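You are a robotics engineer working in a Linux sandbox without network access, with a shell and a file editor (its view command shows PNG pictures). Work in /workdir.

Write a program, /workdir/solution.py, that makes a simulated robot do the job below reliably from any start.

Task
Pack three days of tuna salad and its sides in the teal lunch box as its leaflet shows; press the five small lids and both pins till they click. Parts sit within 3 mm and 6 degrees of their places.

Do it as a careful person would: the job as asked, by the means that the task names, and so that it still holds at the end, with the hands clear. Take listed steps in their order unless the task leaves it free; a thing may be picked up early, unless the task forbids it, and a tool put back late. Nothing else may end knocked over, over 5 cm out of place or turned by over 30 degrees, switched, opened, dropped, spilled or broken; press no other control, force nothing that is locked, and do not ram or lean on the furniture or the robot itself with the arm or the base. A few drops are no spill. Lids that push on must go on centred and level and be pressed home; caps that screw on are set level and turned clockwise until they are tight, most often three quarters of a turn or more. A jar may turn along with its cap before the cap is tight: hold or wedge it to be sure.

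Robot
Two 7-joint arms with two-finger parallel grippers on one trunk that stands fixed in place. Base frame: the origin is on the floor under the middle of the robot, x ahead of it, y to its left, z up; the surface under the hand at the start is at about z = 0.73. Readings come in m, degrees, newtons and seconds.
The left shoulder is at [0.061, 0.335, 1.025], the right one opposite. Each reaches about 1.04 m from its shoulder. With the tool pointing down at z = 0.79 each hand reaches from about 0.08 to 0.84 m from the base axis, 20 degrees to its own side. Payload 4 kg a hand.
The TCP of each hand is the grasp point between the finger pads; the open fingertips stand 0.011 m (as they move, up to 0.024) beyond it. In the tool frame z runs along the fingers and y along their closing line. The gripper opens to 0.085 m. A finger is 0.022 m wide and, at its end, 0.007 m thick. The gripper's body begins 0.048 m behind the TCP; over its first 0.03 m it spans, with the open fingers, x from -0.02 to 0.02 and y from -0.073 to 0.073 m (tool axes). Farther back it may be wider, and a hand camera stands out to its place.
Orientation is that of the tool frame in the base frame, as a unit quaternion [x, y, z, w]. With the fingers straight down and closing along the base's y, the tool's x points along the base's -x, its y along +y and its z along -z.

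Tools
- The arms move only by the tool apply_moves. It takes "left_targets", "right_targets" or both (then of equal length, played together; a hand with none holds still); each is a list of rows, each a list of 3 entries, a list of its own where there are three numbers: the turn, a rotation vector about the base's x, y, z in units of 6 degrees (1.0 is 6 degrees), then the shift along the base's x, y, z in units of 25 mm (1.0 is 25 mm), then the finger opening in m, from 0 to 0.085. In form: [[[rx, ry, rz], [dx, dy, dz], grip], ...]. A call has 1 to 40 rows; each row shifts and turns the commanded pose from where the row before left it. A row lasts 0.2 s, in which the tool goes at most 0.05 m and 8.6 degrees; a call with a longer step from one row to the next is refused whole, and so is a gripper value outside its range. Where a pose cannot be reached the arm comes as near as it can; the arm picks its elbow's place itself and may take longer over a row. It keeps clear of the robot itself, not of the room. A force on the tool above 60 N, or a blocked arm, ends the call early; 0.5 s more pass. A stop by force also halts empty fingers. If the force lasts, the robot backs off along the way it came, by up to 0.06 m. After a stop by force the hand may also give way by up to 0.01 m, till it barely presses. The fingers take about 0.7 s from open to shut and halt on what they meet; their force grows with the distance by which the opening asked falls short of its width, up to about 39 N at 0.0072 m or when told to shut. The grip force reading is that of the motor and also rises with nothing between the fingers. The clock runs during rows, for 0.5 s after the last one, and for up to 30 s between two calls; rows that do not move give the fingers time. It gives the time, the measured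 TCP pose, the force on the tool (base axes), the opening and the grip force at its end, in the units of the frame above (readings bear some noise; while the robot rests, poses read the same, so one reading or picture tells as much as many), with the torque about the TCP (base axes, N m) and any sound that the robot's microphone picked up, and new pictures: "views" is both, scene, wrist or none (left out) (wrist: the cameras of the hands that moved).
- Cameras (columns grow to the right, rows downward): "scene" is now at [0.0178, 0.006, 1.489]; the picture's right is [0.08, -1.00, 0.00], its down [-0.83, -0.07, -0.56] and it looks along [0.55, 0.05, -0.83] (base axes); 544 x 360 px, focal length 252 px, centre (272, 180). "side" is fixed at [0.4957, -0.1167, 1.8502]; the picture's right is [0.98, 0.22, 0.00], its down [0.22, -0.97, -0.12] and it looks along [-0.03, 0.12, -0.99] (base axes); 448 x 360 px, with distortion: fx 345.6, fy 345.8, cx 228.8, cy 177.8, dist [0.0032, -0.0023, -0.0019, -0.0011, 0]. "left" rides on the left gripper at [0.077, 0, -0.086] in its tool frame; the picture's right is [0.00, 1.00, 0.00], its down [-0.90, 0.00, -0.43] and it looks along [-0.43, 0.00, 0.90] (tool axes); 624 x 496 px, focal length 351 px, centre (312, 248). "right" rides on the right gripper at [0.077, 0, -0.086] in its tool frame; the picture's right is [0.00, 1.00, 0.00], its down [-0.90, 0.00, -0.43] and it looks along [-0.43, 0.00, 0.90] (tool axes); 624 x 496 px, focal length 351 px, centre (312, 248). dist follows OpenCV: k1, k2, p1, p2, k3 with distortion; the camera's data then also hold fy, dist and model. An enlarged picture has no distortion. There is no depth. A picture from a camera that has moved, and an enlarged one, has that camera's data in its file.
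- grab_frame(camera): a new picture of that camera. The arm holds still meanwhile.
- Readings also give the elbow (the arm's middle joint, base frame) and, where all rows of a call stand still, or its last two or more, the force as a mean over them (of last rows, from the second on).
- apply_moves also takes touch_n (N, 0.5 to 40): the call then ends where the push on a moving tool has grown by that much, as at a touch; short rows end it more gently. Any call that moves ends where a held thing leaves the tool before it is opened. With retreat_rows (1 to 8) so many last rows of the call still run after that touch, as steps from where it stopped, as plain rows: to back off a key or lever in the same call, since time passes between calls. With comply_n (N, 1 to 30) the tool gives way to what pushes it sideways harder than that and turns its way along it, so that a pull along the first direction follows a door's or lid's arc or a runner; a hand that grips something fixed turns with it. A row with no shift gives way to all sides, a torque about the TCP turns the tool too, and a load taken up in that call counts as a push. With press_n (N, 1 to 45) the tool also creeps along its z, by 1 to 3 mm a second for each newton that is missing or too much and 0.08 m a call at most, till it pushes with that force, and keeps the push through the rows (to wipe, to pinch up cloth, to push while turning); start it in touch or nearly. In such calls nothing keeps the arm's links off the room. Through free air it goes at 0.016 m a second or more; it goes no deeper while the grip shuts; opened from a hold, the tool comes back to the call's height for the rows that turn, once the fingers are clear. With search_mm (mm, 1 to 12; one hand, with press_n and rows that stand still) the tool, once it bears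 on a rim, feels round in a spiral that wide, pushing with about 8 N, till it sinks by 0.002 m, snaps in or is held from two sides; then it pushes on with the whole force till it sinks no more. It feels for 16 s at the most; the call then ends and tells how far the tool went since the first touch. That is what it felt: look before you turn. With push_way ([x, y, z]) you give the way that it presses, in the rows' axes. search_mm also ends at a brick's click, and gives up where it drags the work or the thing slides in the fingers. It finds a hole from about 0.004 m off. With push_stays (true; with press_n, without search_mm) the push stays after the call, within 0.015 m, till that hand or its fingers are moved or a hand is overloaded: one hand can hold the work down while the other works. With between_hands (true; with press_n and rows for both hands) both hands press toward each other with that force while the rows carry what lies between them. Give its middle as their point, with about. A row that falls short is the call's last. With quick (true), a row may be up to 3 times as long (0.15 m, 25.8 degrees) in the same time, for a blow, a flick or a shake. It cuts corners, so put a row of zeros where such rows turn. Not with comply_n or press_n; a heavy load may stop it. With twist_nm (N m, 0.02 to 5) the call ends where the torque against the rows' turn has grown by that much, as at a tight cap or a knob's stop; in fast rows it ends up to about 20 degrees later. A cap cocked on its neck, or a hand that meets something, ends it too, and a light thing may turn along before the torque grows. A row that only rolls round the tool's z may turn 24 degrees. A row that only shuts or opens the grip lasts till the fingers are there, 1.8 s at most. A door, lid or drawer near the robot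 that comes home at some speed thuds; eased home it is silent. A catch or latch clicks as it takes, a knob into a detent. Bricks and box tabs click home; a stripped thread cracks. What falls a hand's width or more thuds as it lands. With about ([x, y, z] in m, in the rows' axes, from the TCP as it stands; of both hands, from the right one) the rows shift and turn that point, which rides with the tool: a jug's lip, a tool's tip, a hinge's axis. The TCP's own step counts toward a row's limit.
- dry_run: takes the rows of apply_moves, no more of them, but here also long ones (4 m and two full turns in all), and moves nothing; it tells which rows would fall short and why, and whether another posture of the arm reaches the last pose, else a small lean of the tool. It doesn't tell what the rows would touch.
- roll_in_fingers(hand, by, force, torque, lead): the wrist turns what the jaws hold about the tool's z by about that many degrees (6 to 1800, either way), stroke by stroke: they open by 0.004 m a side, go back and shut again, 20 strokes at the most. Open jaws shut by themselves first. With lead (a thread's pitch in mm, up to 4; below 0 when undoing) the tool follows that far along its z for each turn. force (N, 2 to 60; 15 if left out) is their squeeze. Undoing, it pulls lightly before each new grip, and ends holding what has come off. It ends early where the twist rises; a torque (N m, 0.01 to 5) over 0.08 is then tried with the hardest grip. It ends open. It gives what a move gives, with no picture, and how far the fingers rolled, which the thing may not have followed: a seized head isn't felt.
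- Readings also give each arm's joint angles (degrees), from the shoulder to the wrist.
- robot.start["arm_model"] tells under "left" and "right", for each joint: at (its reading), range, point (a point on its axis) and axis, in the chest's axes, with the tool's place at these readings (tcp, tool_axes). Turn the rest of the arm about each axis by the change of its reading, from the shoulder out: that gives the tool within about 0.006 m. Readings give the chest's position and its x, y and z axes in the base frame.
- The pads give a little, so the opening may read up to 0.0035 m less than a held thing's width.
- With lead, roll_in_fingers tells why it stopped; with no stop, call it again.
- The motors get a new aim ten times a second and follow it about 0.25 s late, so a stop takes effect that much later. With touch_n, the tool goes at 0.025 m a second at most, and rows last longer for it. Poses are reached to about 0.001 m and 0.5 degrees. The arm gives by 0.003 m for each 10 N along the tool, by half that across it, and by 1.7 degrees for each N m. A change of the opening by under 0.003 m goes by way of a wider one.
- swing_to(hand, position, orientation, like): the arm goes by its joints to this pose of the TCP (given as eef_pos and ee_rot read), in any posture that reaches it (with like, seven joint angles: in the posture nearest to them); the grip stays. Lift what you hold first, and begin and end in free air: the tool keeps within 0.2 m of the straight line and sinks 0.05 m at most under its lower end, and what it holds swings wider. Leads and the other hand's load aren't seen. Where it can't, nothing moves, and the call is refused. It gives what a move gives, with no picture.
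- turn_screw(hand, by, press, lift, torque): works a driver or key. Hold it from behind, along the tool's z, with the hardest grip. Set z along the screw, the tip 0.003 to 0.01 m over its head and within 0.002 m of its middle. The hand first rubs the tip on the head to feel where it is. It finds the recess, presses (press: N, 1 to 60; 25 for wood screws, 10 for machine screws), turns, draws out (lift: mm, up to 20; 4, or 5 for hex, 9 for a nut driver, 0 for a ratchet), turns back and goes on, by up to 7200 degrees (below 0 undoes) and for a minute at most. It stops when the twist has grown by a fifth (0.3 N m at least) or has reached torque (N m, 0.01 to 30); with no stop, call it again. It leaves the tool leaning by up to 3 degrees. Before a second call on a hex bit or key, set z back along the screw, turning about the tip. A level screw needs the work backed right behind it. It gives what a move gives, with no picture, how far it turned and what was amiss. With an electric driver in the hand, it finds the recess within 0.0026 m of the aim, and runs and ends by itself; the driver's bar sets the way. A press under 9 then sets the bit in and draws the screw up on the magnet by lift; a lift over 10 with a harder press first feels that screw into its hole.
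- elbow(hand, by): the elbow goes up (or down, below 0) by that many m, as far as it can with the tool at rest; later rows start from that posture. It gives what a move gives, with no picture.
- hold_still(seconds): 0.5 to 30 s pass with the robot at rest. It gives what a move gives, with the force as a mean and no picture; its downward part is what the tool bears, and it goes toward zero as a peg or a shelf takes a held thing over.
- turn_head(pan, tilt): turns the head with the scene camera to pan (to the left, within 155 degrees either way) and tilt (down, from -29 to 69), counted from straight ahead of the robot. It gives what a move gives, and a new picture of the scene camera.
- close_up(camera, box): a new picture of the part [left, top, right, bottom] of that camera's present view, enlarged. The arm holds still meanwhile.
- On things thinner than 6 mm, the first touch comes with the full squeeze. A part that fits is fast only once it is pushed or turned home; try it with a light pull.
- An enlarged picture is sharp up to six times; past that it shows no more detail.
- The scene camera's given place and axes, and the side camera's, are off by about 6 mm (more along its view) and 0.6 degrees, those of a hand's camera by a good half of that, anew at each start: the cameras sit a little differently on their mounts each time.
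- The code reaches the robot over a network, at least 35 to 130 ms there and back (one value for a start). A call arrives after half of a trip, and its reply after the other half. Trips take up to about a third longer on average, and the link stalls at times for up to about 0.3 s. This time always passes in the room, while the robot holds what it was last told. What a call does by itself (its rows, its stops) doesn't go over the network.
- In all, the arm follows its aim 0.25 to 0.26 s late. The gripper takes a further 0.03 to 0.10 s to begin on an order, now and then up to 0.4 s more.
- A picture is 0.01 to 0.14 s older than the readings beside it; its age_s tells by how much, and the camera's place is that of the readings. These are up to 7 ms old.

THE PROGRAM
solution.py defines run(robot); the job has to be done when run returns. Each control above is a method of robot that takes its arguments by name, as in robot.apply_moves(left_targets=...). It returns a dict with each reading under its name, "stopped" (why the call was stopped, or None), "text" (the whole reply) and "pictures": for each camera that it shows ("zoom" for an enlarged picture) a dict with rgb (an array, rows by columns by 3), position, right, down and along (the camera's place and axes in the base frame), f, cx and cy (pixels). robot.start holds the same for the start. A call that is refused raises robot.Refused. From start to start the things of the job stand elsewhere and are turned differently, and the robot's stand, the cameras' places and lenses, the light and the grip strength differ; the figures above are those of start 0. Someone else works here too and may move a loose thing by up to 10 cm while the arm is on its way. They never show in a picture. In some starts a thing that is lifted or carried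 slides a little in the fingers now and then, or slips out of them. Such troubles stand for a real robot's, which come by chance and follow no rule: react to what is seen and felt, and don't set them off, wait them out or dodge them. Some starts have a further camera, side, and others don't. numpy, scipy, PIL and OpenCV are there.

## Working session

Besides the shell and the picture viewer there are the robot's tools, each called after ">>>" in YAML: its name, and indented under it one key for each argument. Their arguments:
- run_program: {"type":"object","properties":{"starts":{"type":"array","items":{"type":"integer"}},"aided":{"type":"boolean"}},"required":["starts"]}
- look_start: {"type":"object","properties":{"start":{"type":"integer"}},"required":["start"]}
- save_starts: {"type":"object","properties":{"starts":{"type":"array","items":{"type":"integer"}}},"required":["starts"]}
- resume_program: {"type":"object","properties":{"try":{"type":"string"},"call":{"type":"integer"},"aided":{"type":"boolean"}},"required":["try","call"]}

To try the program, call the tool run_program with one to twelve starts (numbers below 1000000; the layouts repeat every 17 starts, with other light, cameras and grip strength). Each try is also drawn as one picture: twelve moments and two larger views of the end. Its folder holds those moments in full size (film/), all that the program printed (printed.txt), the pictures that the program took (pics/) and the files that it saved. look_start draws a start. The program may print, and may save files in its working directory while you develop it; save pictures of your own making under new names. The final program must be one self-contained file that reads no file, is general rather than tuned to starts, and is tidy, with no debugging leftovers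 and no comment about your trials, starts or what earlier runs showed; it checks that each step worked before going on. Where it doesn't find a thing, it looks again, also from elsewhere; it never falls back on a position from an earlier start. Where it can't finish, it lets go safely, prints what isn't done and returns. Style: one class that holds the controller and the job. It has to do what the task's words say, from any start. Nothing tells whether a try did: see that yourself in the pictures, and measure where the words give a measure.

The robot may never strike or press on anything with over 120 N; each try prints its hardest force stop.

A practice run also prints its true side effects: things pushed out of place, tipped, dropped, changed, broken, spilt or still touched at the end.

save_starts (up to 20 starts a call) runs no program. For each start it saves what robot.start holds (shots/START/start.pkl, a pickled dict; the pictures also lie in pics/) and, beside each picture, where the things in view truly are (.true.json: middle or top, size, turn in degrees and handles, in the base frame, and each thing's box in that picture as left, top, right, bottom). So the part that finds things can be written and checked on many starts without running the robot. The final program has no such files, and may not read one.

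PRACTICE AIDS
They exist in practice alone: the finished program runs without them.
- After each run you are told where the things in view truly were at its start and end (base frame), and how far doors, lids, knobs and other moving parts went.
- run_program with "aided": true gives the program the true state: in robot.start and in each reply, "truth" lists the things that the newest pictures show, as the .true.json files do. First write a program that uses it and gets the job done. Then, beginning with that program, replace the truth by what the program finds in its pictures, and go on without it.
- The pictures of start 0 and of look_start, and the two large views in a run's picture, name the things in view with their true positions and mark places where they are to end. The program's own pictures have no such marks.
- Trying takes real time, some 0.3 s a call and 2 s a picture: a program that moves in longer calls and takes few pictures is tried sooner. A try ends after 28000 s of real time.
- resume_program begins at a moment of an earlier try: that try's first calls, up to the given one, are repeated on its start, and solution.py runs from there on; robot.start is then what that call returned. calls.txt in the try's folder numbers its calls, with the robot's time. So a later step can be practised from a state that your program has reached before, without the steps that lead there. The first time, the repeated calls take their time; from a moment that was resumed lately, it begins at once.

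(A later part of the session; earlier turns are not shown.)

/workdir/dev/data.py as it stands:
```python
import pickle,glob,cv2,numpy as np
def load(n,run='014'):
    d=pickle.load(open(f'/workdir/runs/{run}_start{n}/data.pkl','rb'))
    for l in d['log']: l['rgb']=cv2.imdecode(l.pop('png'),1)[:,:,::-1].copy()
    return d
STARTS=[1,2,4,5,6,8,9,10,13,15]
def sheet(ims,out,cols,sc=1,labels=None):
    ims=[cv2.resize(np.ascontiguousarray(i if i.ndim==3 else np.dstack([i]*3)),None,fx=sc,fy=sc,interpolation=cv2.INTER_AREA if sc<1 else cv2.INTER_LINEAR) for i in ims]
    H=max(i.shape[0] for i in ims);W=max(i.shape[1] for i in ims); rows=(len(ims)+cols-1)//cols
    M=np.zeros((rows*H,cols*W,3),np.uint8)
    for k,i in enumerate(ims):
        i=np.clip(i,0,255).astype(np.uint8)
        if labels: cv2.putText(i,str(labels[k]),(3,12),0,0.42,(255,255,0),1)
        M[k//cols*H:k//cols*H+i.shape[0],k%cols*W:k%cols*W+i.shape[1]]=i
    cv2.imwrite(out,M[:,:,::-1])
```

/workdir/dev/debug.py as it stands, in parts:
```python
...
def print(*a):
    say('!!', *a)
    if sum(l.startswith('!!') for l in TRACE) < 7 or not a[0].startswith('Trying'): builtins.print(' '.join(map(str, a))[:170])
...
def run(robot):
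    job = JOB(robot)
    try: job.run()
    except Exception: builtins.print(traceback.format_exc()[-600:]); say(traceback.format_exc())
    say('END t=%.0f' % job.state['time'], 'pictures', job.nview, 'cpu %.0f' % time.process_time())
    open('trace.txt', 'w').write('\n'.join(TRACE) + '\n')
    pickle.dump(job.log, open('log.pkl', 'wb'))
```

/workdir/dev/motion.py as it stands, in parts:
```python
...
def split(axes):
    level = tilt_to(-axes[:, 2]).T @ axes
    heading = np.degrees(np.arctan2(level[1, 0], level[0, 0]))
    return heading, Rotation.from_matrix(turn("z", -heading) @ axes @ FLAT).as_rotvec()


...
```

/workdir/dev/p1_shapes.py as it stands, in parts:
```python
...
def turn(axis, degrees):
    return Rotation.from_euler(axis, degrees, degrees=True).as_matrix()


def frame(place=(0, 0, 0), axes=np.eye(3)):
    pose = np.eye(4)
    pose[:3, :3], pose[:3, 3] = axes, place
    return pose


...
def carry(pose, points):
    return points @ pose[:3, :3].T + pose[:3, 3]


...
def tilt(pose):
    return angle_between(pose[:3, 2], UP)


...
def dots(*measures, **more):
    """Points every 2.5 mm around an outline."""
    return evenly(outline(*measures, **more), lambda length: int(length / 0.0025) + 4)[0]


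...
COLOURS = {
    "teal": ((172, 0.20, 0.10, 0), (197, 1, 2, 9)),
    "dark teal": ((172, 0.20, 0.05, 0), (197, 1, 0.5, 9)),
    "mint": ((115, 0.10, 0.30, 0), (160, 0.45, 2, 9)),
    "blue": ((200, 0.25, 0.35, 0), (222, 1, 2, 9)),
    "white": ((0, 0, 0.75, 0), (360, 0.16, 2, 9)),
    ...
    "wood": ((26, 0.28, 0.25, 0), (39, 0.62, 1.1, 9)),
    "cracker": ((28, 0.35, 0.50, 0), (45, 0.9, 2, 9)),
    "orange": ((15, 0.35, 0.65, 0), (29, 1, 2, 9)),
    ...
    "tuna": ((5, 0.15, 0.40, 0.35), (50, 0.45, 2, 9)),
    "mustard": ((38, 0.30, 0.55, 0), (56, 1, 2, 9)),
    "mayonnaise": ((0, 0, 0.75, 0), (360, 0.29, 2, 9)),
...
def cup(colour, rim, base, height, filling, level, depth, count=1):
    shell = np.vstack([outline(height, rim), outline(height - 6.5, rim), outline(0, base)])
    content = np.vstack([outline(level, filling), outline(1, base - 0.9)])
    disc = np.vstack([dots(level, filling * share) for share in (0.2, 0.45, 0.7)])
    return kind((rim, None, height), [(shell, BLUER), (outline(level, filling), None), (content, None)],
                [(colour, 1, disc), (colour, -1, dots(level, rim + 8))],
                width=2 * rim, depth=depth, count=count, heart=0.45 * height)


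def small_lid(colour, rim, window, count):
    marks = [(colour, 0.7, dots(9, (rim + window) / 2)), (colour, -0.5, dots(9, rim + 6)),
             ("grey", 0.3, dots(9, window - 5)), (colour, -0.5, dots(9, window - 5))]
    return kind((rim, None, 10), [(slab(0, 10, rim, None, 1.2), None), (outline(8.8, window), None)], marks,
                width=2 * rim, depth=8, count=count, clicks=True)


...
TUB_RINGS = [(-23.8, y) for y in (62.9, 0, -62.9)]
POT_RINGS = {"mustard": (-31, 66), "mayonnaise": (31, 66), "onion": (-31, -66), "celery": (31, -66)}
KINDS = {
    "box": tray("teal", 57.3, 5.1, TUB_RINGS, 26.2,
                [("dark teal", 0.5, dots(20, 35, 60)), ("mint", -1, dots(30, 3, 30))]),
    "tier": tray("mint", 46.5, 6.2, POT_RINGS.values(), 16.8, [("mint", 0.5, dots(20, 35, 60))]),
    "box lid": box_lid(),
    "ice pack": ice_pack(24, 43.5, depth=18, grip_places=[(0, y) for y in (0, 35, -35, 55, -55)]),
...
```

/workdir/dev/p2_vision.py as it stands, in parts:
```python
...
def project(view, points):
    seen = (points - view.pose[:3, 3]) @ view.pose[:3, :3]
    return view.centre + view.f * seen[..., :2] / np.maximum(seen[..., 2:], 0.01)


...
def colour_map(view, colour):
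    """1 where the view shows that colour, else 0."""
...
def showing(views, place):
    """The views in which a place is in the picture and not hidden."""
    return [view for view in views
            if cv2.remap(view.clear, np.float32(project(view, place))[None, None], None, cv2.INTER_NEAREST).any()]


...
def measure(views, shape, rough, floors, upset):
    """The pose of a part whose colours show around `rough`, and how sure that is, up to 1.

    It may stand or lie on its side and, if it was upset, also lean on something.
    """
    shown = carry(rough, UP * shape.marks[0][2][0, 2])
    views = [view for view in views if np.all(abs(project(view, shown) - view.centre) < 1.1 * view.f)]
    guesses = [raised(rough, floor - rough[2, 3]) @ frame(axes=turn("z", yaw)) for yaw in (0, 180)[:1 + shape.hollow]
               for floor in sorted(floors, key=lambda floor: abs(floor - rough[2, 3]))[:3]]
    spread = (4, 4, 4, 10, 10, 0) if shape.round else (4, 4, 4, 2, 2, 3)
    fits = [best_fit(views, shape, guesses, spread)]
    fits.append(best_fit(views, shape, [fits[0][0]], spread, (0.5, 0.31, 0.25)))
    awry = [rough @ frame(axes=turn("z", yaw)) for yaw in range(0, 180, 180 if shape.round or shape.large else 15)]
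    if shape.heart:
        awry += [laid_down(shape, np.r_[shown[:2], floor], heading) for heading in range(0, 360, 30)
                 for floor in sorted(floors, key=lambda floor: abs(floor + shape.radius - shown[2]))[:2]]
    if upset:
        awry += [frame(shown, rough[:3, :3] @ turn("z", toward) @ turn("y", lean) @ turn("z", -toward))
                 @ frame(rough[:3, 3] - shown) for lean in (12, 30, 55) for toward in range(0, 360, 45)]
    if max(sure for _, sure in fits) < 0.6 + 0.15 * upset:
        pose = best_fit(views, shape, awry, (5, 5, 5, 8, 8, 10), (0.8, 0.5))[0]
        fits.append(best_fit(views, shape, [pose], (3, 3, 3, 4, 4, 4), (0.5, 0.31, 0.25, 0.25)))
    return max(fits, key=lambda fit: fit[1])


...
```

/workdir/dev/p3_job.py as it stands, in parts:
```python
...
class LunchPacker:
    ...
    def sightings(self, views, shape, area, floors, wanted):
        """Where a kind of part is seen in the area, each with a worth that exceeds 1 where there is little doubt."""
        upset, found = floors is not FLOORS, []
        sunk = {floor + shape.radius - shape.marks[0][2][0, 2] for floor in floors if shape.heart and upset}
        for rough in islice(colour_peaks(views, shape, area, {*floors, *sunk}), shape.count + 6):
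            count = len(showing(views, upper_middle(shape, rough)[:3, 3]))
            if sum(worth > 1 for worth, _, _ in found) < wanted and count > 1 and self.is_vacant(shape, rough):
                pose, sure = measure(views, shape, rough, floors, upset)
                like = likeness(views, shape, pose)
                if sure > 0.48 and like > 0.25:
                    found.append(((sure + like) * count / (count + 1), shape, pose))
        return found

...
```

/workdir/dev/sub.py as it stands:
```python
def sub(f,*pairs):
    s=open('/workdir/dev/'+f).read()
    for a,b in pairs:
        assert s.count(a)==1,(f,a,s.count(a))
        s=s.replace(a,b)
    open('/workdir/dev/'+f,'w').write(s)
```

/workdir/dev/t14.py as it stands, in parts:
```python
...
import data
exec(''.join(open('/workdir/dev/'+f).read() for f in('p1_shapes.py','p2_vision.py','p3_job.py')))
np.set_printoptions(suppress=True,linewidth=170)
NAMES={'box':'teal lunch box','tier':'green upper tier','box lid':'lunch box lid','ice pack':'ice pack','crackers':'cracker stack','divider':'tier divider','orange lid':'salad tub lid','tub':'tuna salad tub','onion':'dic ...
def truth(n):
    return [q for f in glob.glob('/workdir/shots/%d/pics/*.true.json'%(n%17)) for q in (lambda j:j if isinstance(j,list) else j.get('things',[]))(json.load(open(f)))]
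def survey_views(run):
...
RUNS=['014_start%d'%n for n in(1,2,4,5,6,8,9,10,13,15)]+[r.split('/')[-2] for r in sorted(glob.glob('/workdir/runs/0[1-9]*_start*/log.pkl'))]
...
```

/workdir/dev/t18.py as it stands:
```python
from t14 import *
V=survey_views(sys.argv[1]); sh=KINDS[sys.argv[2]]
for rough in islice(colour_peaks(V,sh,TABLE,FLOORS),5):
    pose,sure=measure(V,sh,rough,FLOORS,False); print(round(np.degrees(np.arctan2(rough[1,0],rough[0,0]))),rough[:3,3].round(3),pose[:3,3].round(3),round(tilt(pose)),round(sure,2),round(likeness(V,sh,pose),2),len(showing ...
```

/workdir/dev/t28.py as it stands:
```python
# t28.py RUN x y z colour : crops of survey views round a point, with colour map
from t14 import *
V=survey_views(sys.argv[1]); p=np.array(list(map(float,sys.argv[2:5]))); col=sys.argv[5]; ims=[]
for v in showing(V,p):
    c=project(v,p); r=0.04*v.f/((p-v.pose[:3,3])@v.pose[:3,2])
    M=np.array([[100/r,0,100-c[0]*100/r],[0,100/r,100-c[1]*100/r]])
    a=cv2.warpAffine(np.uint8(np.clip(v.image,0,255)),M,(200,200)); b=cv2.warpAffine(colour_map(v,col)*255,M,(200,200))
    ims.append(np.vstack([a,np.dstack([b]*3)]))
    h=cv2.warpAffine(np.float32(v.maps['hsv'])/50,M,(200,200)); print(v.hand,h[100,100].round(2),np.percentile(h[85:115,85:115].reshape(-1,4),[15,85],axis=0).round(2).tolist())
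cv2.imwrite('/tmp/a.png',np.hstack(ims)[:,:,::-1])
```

View /tmp/a.png

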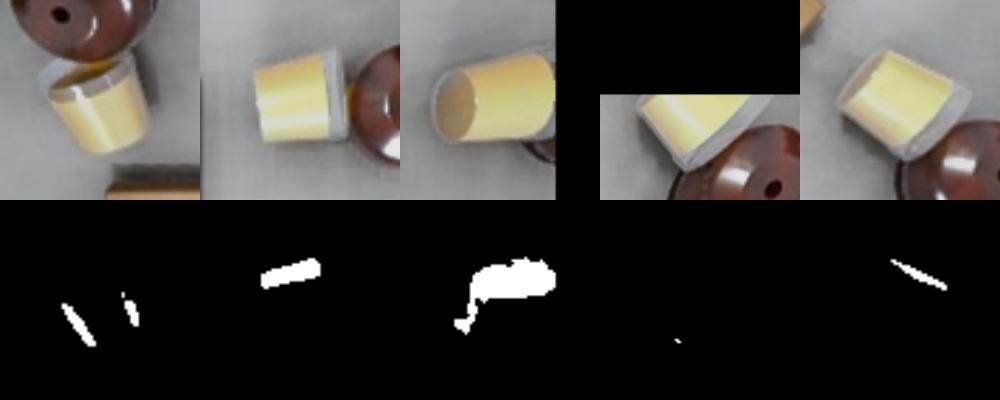

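```bash
cd /workdir/dev; export OMP_NUM_THREADS=1; cat > t29.py <<'E'
from t14 import *
def one(run):
    V=survey_views(run); T=truth(int(run.split('start')[1])); out=[]
    for name in sys.argv[1:]:
        Q=[q for q in T if q['name']==NAMES[name]]
        if not Q: continue
        q=Q[0]; c=np.array(q['centre']); lying=min(abs(c[2]-0.7473),abs(c[2]-0.7593))>0.0006 or q.get('size',[0,0,0])[2]>0.0352
        pts=c+np.vstack([dots(0,3),dots(0,7)]); S=[]
        for v in showing(V,c):
            colour_map(v,'red'); at=project(v,pts).round().astype(int); ok=(at>=0).all(1)&(at<(624,496)).all(1); S.append(v.maps['hsv'][at[ok,1],at[ok,0]]/50)
        if S: out.append((name,run,lying,np.percentile(np.vstack(S),[20,50,80],axis=0)))
    return out
if __name__=='__main__':
    from multiprocessing import Pool
    cv2.setNumThreads(1); R=sum(Pool(2).map(one,RUNS),[]); pickle.dump(R,open('/tmp/t29.pkl','wb'))
    for name in sys.argv[1:]:
        for ly in (False,True):
            P=np.array([p for n,r,l,p in R if n==name and l==ly])
            if len(P): print(name,'lying' if ly else 'stand',len(P),'\n  H med',np.sort(P[:,1,0]).round()[::1+len(P)//20].tolist(),'\n  S med',np.sort(P[:,1,1]).round(2)[::1+len(P)//20].tolist(),P[:,1,1].max(),'\n  V med',np.sort(P[:,1,2]).round(2)[::1+len(P)//20].tolist())
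E
python3 -c "
from t14 import *
print(len(RUNS)); print([q for q in truth(4) if 'must' in q['name']][0])"; time python3 t29.py mustard mayonnaise onion celery
```

```text
49
{'name': 'mustard pot', 'centre': [0.748, -0.359, 0.747], 'size': [0.036, 0.036, 0.034], 'yaw': -6.0, 'tilt': 83, 'foot_top_z': [0.721, 0.773], 'box': [104, 267, 118, 280]}
mustard stand 49 
  H med [39.0, 43.0, 44.0, 44.0, 44.0, 44.0, 44.0, 45.0, 45.0, 45.0, 46.0, 46.0, 46.0, 46.0, 48.0, 49.0, 60.0] 
  S med [0.26, 0.42, 0.56, 0.6, 0.62, 0.66, 0.68, 0.7, 0.74, 0.75, 0.76, 0.76, 0.78, 0.8, 0.8, 0.81, 0.84] 0.84 
  V med [0.8, 0.82, 0.84, 0.84, 0.84, 0.86, 0.88, 0.9, 0.9, 0.9, 0.92, 0.92, 0.92, 0.94, 0.94, 0.96, 1.0]
mayonnaise stand 49 
  H med [0.0, 51.0, 54.0, 56.0, 59.0, 60.0, 60.0, 60.0, 60.0, 60.0, 60.0, 60.0, 60.0, 60.0, 60.0, 73.0, 83.0] 
  S med [0.0, 0.0, 0.04, 0.04, 0.06, 0.06, 0.08, 0.08, 0.1, 0.14, 0.14, 0.14, 0.16, 0.16, 0.18, 0.2, 0.24] 0.24 
  V med [0.84, 0.88, 0.9, 0.92, 0.94, 0.94, 0.96, 0.96, 0.98, 0.98, 1.0, 1.0, 1.02, 1.02, 1.02, 1.06, 1.1]
onion stand 45 
  H med [314.0, 323.0, 323.0, 324.0, 325.0, 325.0, 326.0, 326.0, 326.0, 326.0, 326.0, 326.0, 327.0, 327.0, 327.0] 
  S med [0.18, 0.2, 0.22, 0.22, 0.23, 0.24, 0.26, 0.26, 0.28, 0.28, 0.28, 0.3, 0.3, 0.3, 0.34] 0.38 
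  V med [0.54, 0.56, 0.56, 0.56, 0.58, 0.58, 0.58, 0.58, 0.6, 0.6, 0.6, 0.62, 0.62, 0.62, 0.64]
onion lying 4 
  H med [325.0, 325.0, 325.0, 327.0] 
  S med [0.24, 0.24, 0.24, 0.24] 0.24 
  V med [0.76, 0.76, 0.84, 0.84]
celery stand 44 
  H med [76.0, 78.0, 78.0, 79.0, 79.0, 79.0, 79.0, 80.0, 80.0, 80.0, 80.0, 80.0, 81.0, 81.0, 84.0] 
  S med [0.26, 0.34, 0.35, 0.36, 0.36, 0.36, 0.37, 0.38, 0.38, 0.38, 0.38, 0.38, 0.38, 0.4, 0.42] 0.42 
  V med [0.68, 0.68, 0.7, 0.7, 0.7, 0.7, 0.72, 0.72, 0.72, 0.72, 0.74, 0.74, 0.74, 0.78, 0.82]
celery lying 5 
  H med [86.0, 88.0, 88.0, 88.0, 89.0] 
  S med [0.24, 0.24, 0.24, 0.24, 0.28] 0.28 
  V med [0.8, 0.82, 0.82, 0.82, 0.84]
real	0m26.361s
user	0m41.669s
sys	0m3.889s
```

```bash
cd /workdir/dev; export OMP_NUM_THREADS=1; python3 - <<'E'
from sub import sub
sub('p1_shapes.py',
('''    "mustard": ((38, 0.30, 0.55, 0), (56, 1, 2, 9)),''','''    "mustard": ((38, 0.18, 0.55, 0), (62, 1, 2, 9)),'''),
('''    disc = np.vstack([dots(level, filling * share) for share in (0.2, 0.45, 0.7)])
''','''    marks = [(colour, 0.5, np.vstack([dots(z, filling * share) for share in (0.2, 0.45, 0.7)]))
             for z in (level, level - 12)]
'''),
('''                [(colour, 1, disc), (colour, -1, dots(level, rim + 8))],''','''                marks + [(colour, -1, dots(level, rim + 8))],'''),
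('''POT_RINGS = {"mustard": (-31, 66), "mayonnaise": (31, 66),''','''# Mayonnaise is looked for before mustard, whose palest shades take it in.
POT_RINGS = {"mayonnaise": (31, 66), "mustard": (-31, 66),'''),
)
E
time python3 t14.py start4\$ start5\$ start8\$ start9\$ start15\$ start21 start22 start25 start38 start43 start16\$ start10\$
```

```text
014_start4 27s med 0.50
014_start5 27s med 0.64
014_start8 26s med 0.59
014_start9 30s med 0.41
014_start10 41s med 0.55 [weak pin sure 0.53 like 0.75 t0]
014_start15 33s med 0.67 [weak ice pack sure 0.56 like 0.89 t0]
016_start21 45s med 0.46
016_start22 39s med 0.53
016_start25 44s med 0.61
018_start4 41s med 0.39
018_start8 35s med 0.57
018_start9 35s med 0.46
019_start10 35s med 0.44 OFF divider 5.0 [0.33  0.27  0.765]
019_start15 45s med 0.65
019_start16 61s med 0.48
019_start5 40s med 0.61
019_start8 37s med 0.68
020_start10 30s med 0.36
020_start38 33s med 0.60 [weak orange lid sure 0.86 like 0.31 t0] [weak orange lid sure 0.86 like 0.30 t0]
020_start43 30s med 0.67
020_start5 35s med 0.66
020_start8 34s med 0.61
real	7m42.304s
user	15m6.602s
sys	0m3.773s
```

```bash
cd /workdir/dev; export OMP_NUM_THREADS=1; python3 t28.py 020_start38 0.61 -0.178 0.751 orange >/dev/null; cat > t30.py <<'E'
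# colour statistics at each kind's positive marks, over all logged surveys
from t14 import *
def one(run):
    f=f'/workdir/runs/{run}/log.pkl'
    if not os.path.exists(f): return []
    e=pickle.load(open(f,'rb'))[0]; V=survey_views(run); out=[]
    for name,pose in e['after']:
        if pose is None or name not in KINDS or tilt(pose)>45: continue
        sh=KINDS[name]
        for k,(col,w,pts) in enumerate(sh.marks):
            if w<0: continue
            S=[];hit=[]
            for v in showing(V,carry(pose,pts.mean(0))):
                m=colour_map(v,col); at=project(v,carry(pose,pts)).round().astype(int); ok=(at>=0).all(1)&(at<(624,496)).all(1); at=at[ok]; at=at[v.clear[at[:,1],at[:,0]]>0]
                S.append(v.maps['hsv'][at[:,1],at[:,0]]/50); hit.append(m[at[:,1],at[:,0]])
            if S:
                S=np.vstack(S); S[S[:,0]>COLOURS[col][1][0]+180,0]-=360
                out.append(((name,k,col),run,np.concatenate(hit).mean(),np.median(S,axis=0)))
    return out
if __name__=='__main__':
    from multiprocessing import Pool
    cv2.setNumThreads(1); R=sum(Pool(2).map(one,RUNS),[])
    for key in sorted({r[0] for r in R}):
        Q=sorted([r for r in R if r[0]==key],key=lambda r:r[2]); M=np.array([r[3] for r in Q])
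        print(key,'hit',np.round([Q[0][2],Q[2][2],Q[len(Q)//2][2]],2),'worst',Q[0][1],Q[0][3].round(2),'range',M.min(0).round(2),M.max(0).round(2))
E
time python3 t30.py
```

```text
('box', 0, 'teal') hit [0.9  0.94 0.99] worst 019_start3 [183.36   0.38   0.56   0.76] range [182.6    0.36   0.48   0.74] [186.24   0.44   0.6    1.2 ]
('box', 2, 'dark teal') hit [0.69 0.74 0.96] worst 020_start37 [187.02   0.4    0.48   0.1 ] range [184.8    0.38   0.32   0.06] [189.62   0.46   0.48   0.16]
('box lid', 0, 'teal') hit [0.95 0.95 0.99] worst 020_start8 [183.28   0.48   0.62   0.18] range [181.78   0.44   0.62   0.1 ] [187.06   0.5    0.8    0.22]
('box lid', 1, 'mint') hit [0.65 0.69 1.  ] worst 020_start38 [139.14   0.2    0.88   0.34] range [132.3    0.14   0.88   0.32] [151.52   0.24   1.2    0.44]
('celery', 0, 'celery') hit [0.84 0.86 0.99] worst 019_start3 [75.86  0.36  0.7   0.98] range [75.86  0.36  0.7   0.5 ] [83.82  0.4   0.82  1.08]
('celery', 1, 'celery') hit [0.8  0.87 0.96] worst 016_start17 [76.05  0.36  0.64  0.84] range [76.05  0.32  0.62  0.46] [83.91  0.38  0.8   1.  ]
('crackers', 0, 'white') hit [1. 1. 1.] worst 016_start17 [300.     0.02   0.92   0.08] range [0.   0.   0.84 0.04] [300.     0.06   1.22   0.1 ]
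('crackers', 2, 'cracker') hit [0.25 0.54 0.98] worst 020_start38 [49.95  0.38  0.76  0.6 ] range [35.4   0.38  0.76  0.38] [49.95  0.54  1.08  1.16]
('divider', 0, 'white') hit [0.98 0.98 1.  ] worst 019_start3 [42.61  0.02  0.98  0.64] range [23.58  0.    0.86  0.58] [241.81   0.04   1.22   1.86]
('ice pack', 0, 'blue') hit [0.67 0.84 0.97] worst 020_start38 [203.39   0.58   0.92   0.2 ] range [203.39   0.58   0.92   0.18] [212.25   0.68   1.16   0.32]
('mayonnaise', 0, 'mayonnaise') hit [0.93 1.   1.  ] worst 020_start36 [59.98  0.04  0.9   0.06] range [0.   0.   0.84 0.04] [84.63  0.24  1.12  0.14]
('mayonnaise', 1, 'mayonnaise') hit [0.78 0.79 0.86] worst 020_start38 [48.08  0.    0.88  0.14] range [35.07  0.    0.84  0.06] [76.2   0.26  1.08  0.24]
('mustard', 0, 'mustard') hit [0.93 0.93 0.98] worst 018_start0 [47.4   0.72  0.92  0.16] range [43.44  0.64  0.8   0.08] [56.66  0.82  0.98  0.18]
('mustard', 1, 'mustard') hit [0.75 0.76 0.88] worst 019_start10 [42.68  0.6   0.88  0.28] range [42.62  0.54  0.8   0.12] [54.44  0.78  0.98  0.28]
('onion', 0, 'onion') hit [0.68 0.74 0.81] worst 020_start38 [-41.71   0.24   0.6    1.1 ] range [-41.71   0.22   0.56   0.86] [-32.66   0.33   0.7    1.46]
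('onion', 1, 'onion') hit [0.56 0.58 0.73] worst 016_start18 [-31.7    0.24   0.58   1.04] range [-43.62   0.18   0.52   0.76] [-29.77   0.27   0.66   1.3 ]
('orange lid', 0, 'orange') hit [0.01 0.08 0.81] worst 020_start38 [33.31  0.48  0.78  0.34] range [24.14  0.44  0.78  0.2 ] [37.27  0.68  1.1   0.5 ]
('orange lid', 2, 'grey') hit [0.96 0.98 1.  ] worst 020_start35 [19.47  0.04  0.78  0.06] range [16.92  0.    0.64  0.06] [313.61   0.06   0.96   0.16]
('pin', 0, 'black') hit [0.75 0.78 0.99] worst 019_start14 [212.82   0.03   0.3    0.7 ] range [56.66  0.02  0.24  0.47] [227.8    0.06   0.38   0.89]
('red lid', 0, 'red') hit [0.68 0.79 1.  ] worst 020_start38 [-2.92  0.38  0.74  0.56] range [-3.02  0.38  0.72  0.34] [4.15 0.64 1.   0.76]
('red lid', 2, 'grey') hit [0.75 0.81 1.  ] worst 019_start6 [311.42   0.08   0.68   0.5 ] range [198.46   0.     0.62   0.12] [327.02   0.08   1.     0.5 ]
('tier', 0, 'mint') hit [0.77 0.83 0.98] worst 020_start38 [136.92   0.14   0.84   0.78] range [129.16   0.14   0.84   0.78] [146.14   0.22   1.06   1.34]
('tier', 2, 'mint') hit [0.79 0.86 1.  ] worst 019_start11 [141.74   0.2    1.     0.04] range [130.66   0.16   0.76   0.02] [143.84   0.26   1.04   0.06]
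('tub', 0, 'tuna') hit [0.51 0.59 0.93] worst 020_start37 [31.69  0.28  0.8   0.36] range [29.22  0.2   0.72  0.36] [43.73  0.32  0.9   0.78]
('tub', 1, 'tuna') hit [0.54 0.58 0.85] worst 020_start37 [32.09  0.26  0.8   0.36] range [28.64  0.2   0.7   0.36] [40.65  0.32  0.9   0.76]
real	0m30.952s
user	0m51.245s
sys	0m4.142s
```

View /tmp/a.png

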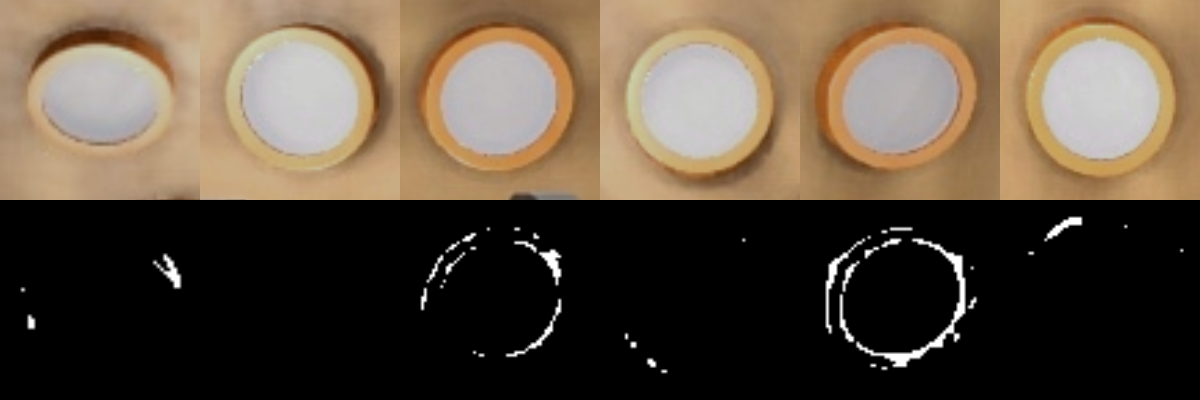

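```bash
cd /workdir/dev; export OMP_NUM_THREADS=1; python3 - <<'E'
from sub import sub
sub('p1_shapes.py',
('''    marks = [(colour, 0.7, dots(9, (rim + window) / 2)), (colour, -0.5, dots(9, rim + 6)),
             ("grey", 0.3, dots(9, window - 5)), (colour, -0.5, dots(9, window - 5))]''',
'''    ring, pane = dots(9, (rim + window) / 2), dots(9, window - 5)
    marks = [(colour, 0.5, ring), (colour, -0.4, dots(9, rim + 6)), (colour, -0.4, pane),
             ("grey", 0.5, pane), ("grey", -0.5, ring)]'''),
('''"cracker": ((28, 0.35, 0.50, 0), (45, 0.9, 2, 9)),''','''"cracker": ((28, 0.30, 0.50, 0), (56, 0.9, 2, 9)),'''),
('''"teal": ((172, 0.20, 0.10, 0), (197, 1, 2, 9)),''','''"teal": ((172, 0.20, 0.10, 0), (195, 1, 2, 9)),'''),
('''"blue": ((200, 0.25, 0.35, 0), (222, 1, 2, 9)),''','''"blue": ((196, 0.25, 0.35, 0), (222, 1, 2, 9)),'''),
)
E
time python3 t14.py 020_start3 020_start4 019_start6 019_start3 019_start11 018_start0 016_start17 019_start13
```

```text
016_start17 27s med 0.63
018_start0 26s med 0.56
019_start11 25s med 0.49
019_start13 27s med 0.59
019_start3 29s med 0.73
019_start6 29s med 0.54
020_start34 32s med 0.56
020_start35 41s med 0.35 [weak red lid sure 0.53 like 0.57 t7]
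020_start36 32s med 0.62
020_start37 44s med 0.72 [weak onion sure 0.49 like 0.77 t0]
020_start38 28s med 0.60
020_start40 26s med 0.65
020_start41 27s med 0.56
020_start43 27s med 0.67
real	4m13.696s
user	8m0.871s
sys	0m1.624s
```

```bash
cd /workdir/dev; export OMP_NUM_THREADS=1; python3 t18.py 020_start35 "red lid"; python3 t18.py 020_start37 onion; grep -o 'red lid [^;]*' ../runs/020_start35/trace.txt | head -3; python3 -c "
from t14 import *
print([ (q['name'],q['centre'],q.get('tilt')) for q in truth(35) if 'lid' in q['name']][:12])"
```

```text
0 [ 0.324 -0.088  0.742] [ 0.323 -0.087  0.741] 2 0.9 1.0 6
0 [ 0.316 -0.166  0.742] [ 0.314 -0.164  0.74 ] 7 0.53 0.57 3
0 [ 0.698 -0.536  0.742] [ 0.699 -0.534  0.744] 11 0.36 0.38 3
0 [0.71  0.426 0.73 ] [0.717 0.418 0.733] 4 0.47 0.01 5
0 [ 0.306 -0.128  0.73 ] [ 0.305 -0.126  0.73 ] 7 0.3 0.2 6
0 [ 0.404 -0.254  0.73 ] [ 0.407 -0.252  0.731] 2 0.5 0.78 6
red lid [0.318, -0.164, 0.739] t31 
red lid [0.323, -0.087, 0.742] t0 
[('lunch box lid', [0.402, 0.47, 0.758], 0), ('salad tub lid', [0.419, -0.292, 0.735], 0), ('salad tub lid', [0.573, 0.002, 0.747], 0), ('lunch box lid', [0.402, 0.47, 0.758], 0), ('salad tub lid', [0.419, -0.292, 0.735], 0), ('salad tub lid', [0.573, 0.002, 0.747], 0), ('lunch box lid', [0.402, 0.47, 0.758], 0), ('salad tub lid', [0.419, -0.292, 0.735], 0), ('salad tub lid', [0.573, 0.002, 0.747], 0), ('lunch box lid', [0.402, 0.47, 0.758], 0), ('salad tub lid', [0.419, -0.292, 0.735], 0), ('salad tub lid', [0.573, 0.002, 0.747], 0)]
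```

```bash
cd /workdir/dev; export OMP_NUM_THREADS=1; python3 - <<'E'
from sub import sub
sub('p2_vision.py',
('''    It may stand or lie on its side and, if it was upset, also lean on something.
''','''    It may stand, lie on its side or lean on something; for a part that was upset the last two are likelier.
'''),
('''    if upset:
        awry += [frame(shown, rough[:3, :3] @ turn("z", toward) @ turn("y", lean) @ turn("z", -toward))
                 @ frame(rough[:3, 3] - shown) for lean in (12, 30, 55) for toward in range(0, 360, 45)]
''','''    awry += [frame(shown, rough[:3, :3] @ turn("z", toward) @ turn("y", lean) @ turn("z", -toward))
             @ frame(rough[:3, 3] - shown) for lean in (12, 30, 55)[:2 + upset] for toward in range(0, 360, 45)]
'''))
sub('p3_job.py',("if sure > 0.48 and like > 0.25:","if sure > 0.4 and like > 0.25 and sure + like > 0.8:"))
E
time python3 t14.py 020_start35 020_start37; ./mk.sh debug.py drops.py
```

```text
020_start35 37s med 0.35
020_start37 46s med 0.72 [weak onion sure 0.50 like 0.78 t0]
real	0m50.997s
user	1m30.841s
sys	0m0.850s
```

>>> run_program:
  starts: [12,10,5]
  aided: true

```text
start 12: the program ran to its end; ended at 788 s after 368 calls; force stops 0; side effects: none; picture: runs/021_start12/film.png
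truly, at the start (base frame, m): teal lunch box middle [0.552, 0.145, 0.771], turned -90.0 degrees; ice pack middle [0.438, 0.17, 0.764], turned -90.0 degrees; tuna salad tub middle [0.602, -0.04, 0.762], turned -90.0 degrees; tuna salad tub middle [0.63, -0.12, 0.762], turned 24.0 degrees; tuna salad tub middle [0.684, -0.247, 0.756], turned -28.0 degrees; green upper tier middle [0.574, 0.42, 0.765], turned -90.0 degrees; tier divider middle [0.34, 0.175, 0.765], turned 0.0 degrees; tier divider middle [0.38, 0.175, 0.765], turned 0.0 degrees; mayonnaise pot middle [0.41, -0.082, 0.759], turned 2.0 degrees; mustard pot middle [0.353, -0.226, 0.759], turned -109.0 degrees; diced celery pot middle [0.55, -0.289, 0.747], turned -114.0 degrees; diced onion pot middle [0.432, -0.231, 0.759], turned -90.0 degrees; cracker stack middle [0.382, 0.045, 0.761], turned -90.0 degrees; lunch box lid middle [0.402, 0.42, 0.758], turned -90.0 degrees; salad tub lid middle [0.507, -0.057, 0.747], turned -70.0 degrees; salad tub lid middle [0.42, -0.319, 0.735], turned -61.0 degrees
truly, at the end (base frame, m): teal lunch box middle [0.552, 0.145, 0.771], turned -90.0 degrees; ice pack middle [0.59, 0.145, 0.769], turned -90.0 degrees; tuna salad tub middle [0.529, 0.209, 0.767], turned 171.0 degrees; tuna salad tub middle [0.529, 0.145, 0.767], turned -21.0 degrees; tuna salad tub middle [0.528, 0.081, 0.767], turned 90.0 degrees; green upper tier middle [0.552, 0.145, 0.817], turned -90.0 degrees; tier divider middle [0.552, 0.112, 0.819], turned 90.0 degrees; tier divider middle [0.553, 0.178, 0.819], turned 90.0 degrees; mayonnaise pot middle [0.583, 0.21, 0.817], turned 119.0 degrees; mustard pot middle [0.521, 0.211, 0.817], turned 64.0 degrees; diced celery pot middle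 [0.583, 0.08, 0.817], turned 75.0 degrees; diced onion pot middle [0.521, 0.079, 0.817], turned -18.0 degrees; cracker stack middle [0.553, 0.145, 0.819], turned -90.0 degrees; lunch box lid middle [0.553, 0.145, 0.851], turned -90.0 degrees; salad tub lid middle [0.529, 0.209, 0.787], turned -16.0 degrees; salad tub lid middle [0.528, 0.081, 0.787], turned -8.0 degrees
Trying again: the box lid slipped out of the fingers.
The lunch box is packed and pinned shut.

start 10: the program ran to its end; ended at 660 s after 316 calls; force stops 0; side effects: none; picture: runs/021_start10/film.png
truly, at the start (base frame, m): teal lunch box middle [0.502, 0.245, 0.771], turned -90.0 degrees; ice pack middle [0.388, 0.27, 0.764], turned -90.0 degrees; tuna salad tub middle [0.638, -0.021, 0.756], turned -160.0 degrees; tuna salad tub middle [0.54, 0.068, 0.762], turned -2.0 degrees; tuna salad tub middle [0.471, -0.021, 0.762], turned -35.0 degrees; green upper tier middle [0.524, 0.52, 0.765], turned -90.0 degrees; tier divider middle [0.29, 0.275, 0.765], turned 0.0 degrees; tier divider middle [0.33, 0.275, 0.765], turned 0.0 degrees; mayonnaise pot middle [0.366, 0.078, 0.759], turned -122.0 degrees; mustard pot middle [0.375, -0.063, 0.759], turned 144.0 degrees; diced celery pot middle [0.33, -0.204, 0.747], turned 131.0 degrees; diced onion pot middle [0.399, -0.209, 0.747], turned -11.0 degrees; cracker stack middle [0.332, 0.145, 0.761], turned -90.0 degrees; lunch box lid middle [0.352, 0.52, 0.758], turned -90.0 degrees; salad tub lid middle [0.46, 0.06, 0.747], turned -90.0 degrees; salad tub lid middle [0.758, -0.069, 0.735], turned 3.0 degrees
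truly, at the end (base frame, m): teal lunch box middle [0.502, 0.245, 0.771], turned -90.0 degrees; ice pack middle [0.54, 0.245, 0.769], turned -90.0 degrees; tuna salad tub middle [0.479, 0.182, 0.767], turned -53.0 degrees; tuna salad tub middle [0.477, 0.307, 0.767], turned 51.0 degrees; tuna salad tub middle [0.479, 0.244, 0.767], turned 30.0 degrees; green upper tier middle [0.502, 0.245, 0.817], turned -90.0 degrees; tier divider middle [0.503, 0.278, 0.819], turned 90.0 degrees; tier divider middle [0.502, 0.213, 0.819], turned 90.0 degrees; mayonnaise pot middle [0.533, 0.311, 0.817], turned 58.0 degrees; mustard pot middle [0.471, 0.311, 0.817], turned -46.0 degrees; diced celery pot middle [0.534, 0.179, 0.817], turned -157.0 degrees; diced onion pot middle [0.472, 0.179, 0.817], turned 61.0 degrees; cracker stack middle [0.502, 0.245, 0.819], turned -90.0 degrees; lunch box lid middle [0.502, 0.245, 0.851], turned -90.0 degrees; salad tub lid middle [0.477, 0.307, 0.787], turned -45.0 degrees; salad tub lid middle [0.479, 0.244, 0.787], turned 48.0 degrees
The lunch box is packed and pinned shut.

start 5: the program ran to its end; ended at 813 s after 365 calls; force stops 0; side effects: none; picture: runs/021_start5/film.png
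truly, at the start (base frame, m): teal lunch box middle [0.64, 0.153, 0.771], turned -89.0 degrees; ice pack middle [0.525, 0.177, 0.764], turned -89.0 degrees; tuna salad tub middle [0.69, -0.19, 0.762], turned -61.0 degrees; tuna salad tub middle [0.589, -0.14, 0.762], turned -179.0 degrees; tuna salad tub middle [0.524, -0.23, 0.762], turned -65.0 degrees; green upper tier middle [0.659, 0.428, 0.765], turned -89.0 degrees; tier divider middle [0.427, 0.181, 0.765], turned 1.0 degrees; tier divider middle [0.467, 0.181, 0.765], turned 1.0 degrees; mayonnaise pot middle [0.441, -0.209, 0.759], turned 179.0 degrees; mustard pot middle [0.497, -0.036, 0.759], turned 48.0 degrees; diced celery pot middle [0.703, -0.074, 0.759], turned -131.0 degrees; diced onion pot middle [0.784, -0.135, 0.746], turned 95.0 degrees; cracker stack middle [0.471, 0.052, 0.761], turned -89.0 degrees; lunch box lid middle [0.484, 0.461, 0.758], turned -90.0 degrees; salad tub lid middle [0.662, -0.306, 0.735], turned -45.0 degrees; salad tub lid middle [0.592, -0.062, 0.747], turned -86.0 degrees
truly, at the end (base frame, m): teal lunch box middle [0.64, 0.153, 0.771], turned -90.0 degrees; ice pack middle [0.678, 0.153, 0.769], turned -89.0 degrees; tuna salad tub middle [0.615, 0.152, 0.767], turned 30.0 degrees; tuna salad tub middle [0.615, 0.217, 0.767], turned 65.0 degrees; tuna salad tub middle [0.616, 0.09, 0.767], turned -74.0 degrees; green upper tier middle [0.639, 0.153, 0.817], turned -89.0 degrees; tier divider middle [0.64, 0.121, 0.819], turned 91.0 degrees; tier divider middle [0.639, 0.186, 0.819], turned 91.0 degrees; mayonnaise pot middle [0.669, 0.219, 0.817], turned -30.0 degrees; mustard pot middle [0.607, 0.219, 0.817], turned 129.0 degrees; diced celery pot middle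 [0.671, 0.088, 0.817], turned -112.0 degrees; diced onion pot middle [0.609, 0.087, 0.817], turned -170.0 degrees; cracker stack middle [0.639, 0.153, 0.819], turned -89.0 degrees; lunch box lid middle [0.639, 0.153, 0.851], turned -89.0 degrees; salad tub lid middle [0.615, 0.152, 0.787], turned -90.0 degrees; salad tub lid middle [0.615, 0.217, 0.787], turned -41.0 degrees
Trying again: the mayonnaise isn't where it was.
The lunch box is packed and pinned shut.
```

```bash
cd /workdir; W=150 dev/an runs/021_start* | cut -c1-150
```

```text
== runs/021_start10
#0 identify 55s red lid [0.265, -0.169, 0.736] t18 ; tub [0.632, -0.021, 0.736] t15 err [-0.1, 0.1, 0.2]; box [0.502, 0.245, 0.742] t0 err [0.1, -0.1,
STEP ice pack t=49 call 33
   #6 refit ice pack sure 0.56 like 0.99 d [-0.1, 0.1, 0.1] tilt 0.4 err [0.2, -0.3, -0.2]
STEP pin t=624 call 302
!! The lunch box is packed and pinned shut.
== runs/021_start12
#0 identify 48s tub [0.679, -0.247, 0.737] t17 err [0.7, 0.3, 0.2]; box [0.552, 0.145, 0.742] t0 err [0.0, 0.5, -0.4]; tier [0.574, 0.42, 0.742] t0 er
STEP tub t=168 call 74
   #19 refit box sure 0.93 like 0.92 d [0.2, 1.4, 0.2] tilt 0.0 err [0.3, 2.3, -0.4]
    lower False [0.4, 0.4, 4.4] F [0.3, -0.1, -0.3] clicked False
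   #21 refit box sure 0.92 like 0.95 d [-0.1, 0.0, 0.0] tilt 0.1 err [0.3, 2.4, -0.4]
    lower False [-0.1, 0.2, 4.1] F [-0.9, -0.9, -0.2] clicked False
   #23 refit box sure 0.92 like 0.88 d [-0.1, -0.2, 0.1] tilt 0.1 err [0.2, 2.2, -0.4]
    lower False [0.1, 1.0, 5.2] F [-0.6, 0.1, 0.2] clicked False
   #25 refit box sure 0.87 like 0.94 d [-0.1, 0.1, 0.1] tilt 0.1 err [0.2, 2.3, -0.4]
    lower False [0.1, -0.8, 2.8] F [0.6, -1.3, -0.4] clicked False
   #27 refit box sure 0.92 like 0.92 d [0.1, -0.0, -0.1] tilt 0.1 err [0.3, 2.4, -0.4]
    lower False [0.8, -0.6, 4.7] F [0.5, -0.9, 0.5] clicked False
   #29 refit box sure 0.92 like 0.92 d [-0.4, -0.1, 0.1] tilt 0.1 err [0.0, 2.4, -0.4]
STEP box lid t=637 call 295
      call 305 row 8 (left hand): the held thing left the tool; the commanded pose is now the measured one | F [-0.8, -1.5, 0.3]
   SHORT travel 197.8mm 0.2deg left [0.552, 0.145, 0.904] h-90 l0 at [0.457, 0.319, 0.9] h-90 l0 strain 0.00 [-9.8, 23.3, -15.0, 108.1, 7.8, 49.7, 80.
!! Trying again: the box lid slipped out of the fingers.
    sightings upright ['1.51 [0.399, 0.42, 0.742] t0']
#91 identify 3s box lid [0.399, 0.42, 0.742] t0 err [0.5, 0.0, 0.2]
STEP pin t=750 call 354
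!! The lunch box is packed and pinned shut.
== runs/021_start5
#0 identify 58s onion [0.767, -0.136, 0.744] t82 err [-0.2, 0.3, 0.4]; box [0.639, 0.153, 0.742] t0 err [-0.5, -0.0, -0.4]; tier [0.659, 0.428, 0.742]
STEP mayonnaise t=359 call 159
   #43 refit mayonnaise sure 0.10w like -0.19 d [-8.9, -3.4, -0.3] tilt 0.1 
!! Trying again: the mayonnaise isn't where it was.
    sightings upright ['1.44 [0.505, -0.178, 0.743] t1']
    sightings fallen ['1.15 [0.505, -0.178, 0.762] t2']
#44 identify 9s mayonnaise [0.505, -0.178, 0.742] t0 err [-0.1, -0.5, 0.2]
STEP pin t=774 call 350
!! The lunch box is packed and pinned shut.
```

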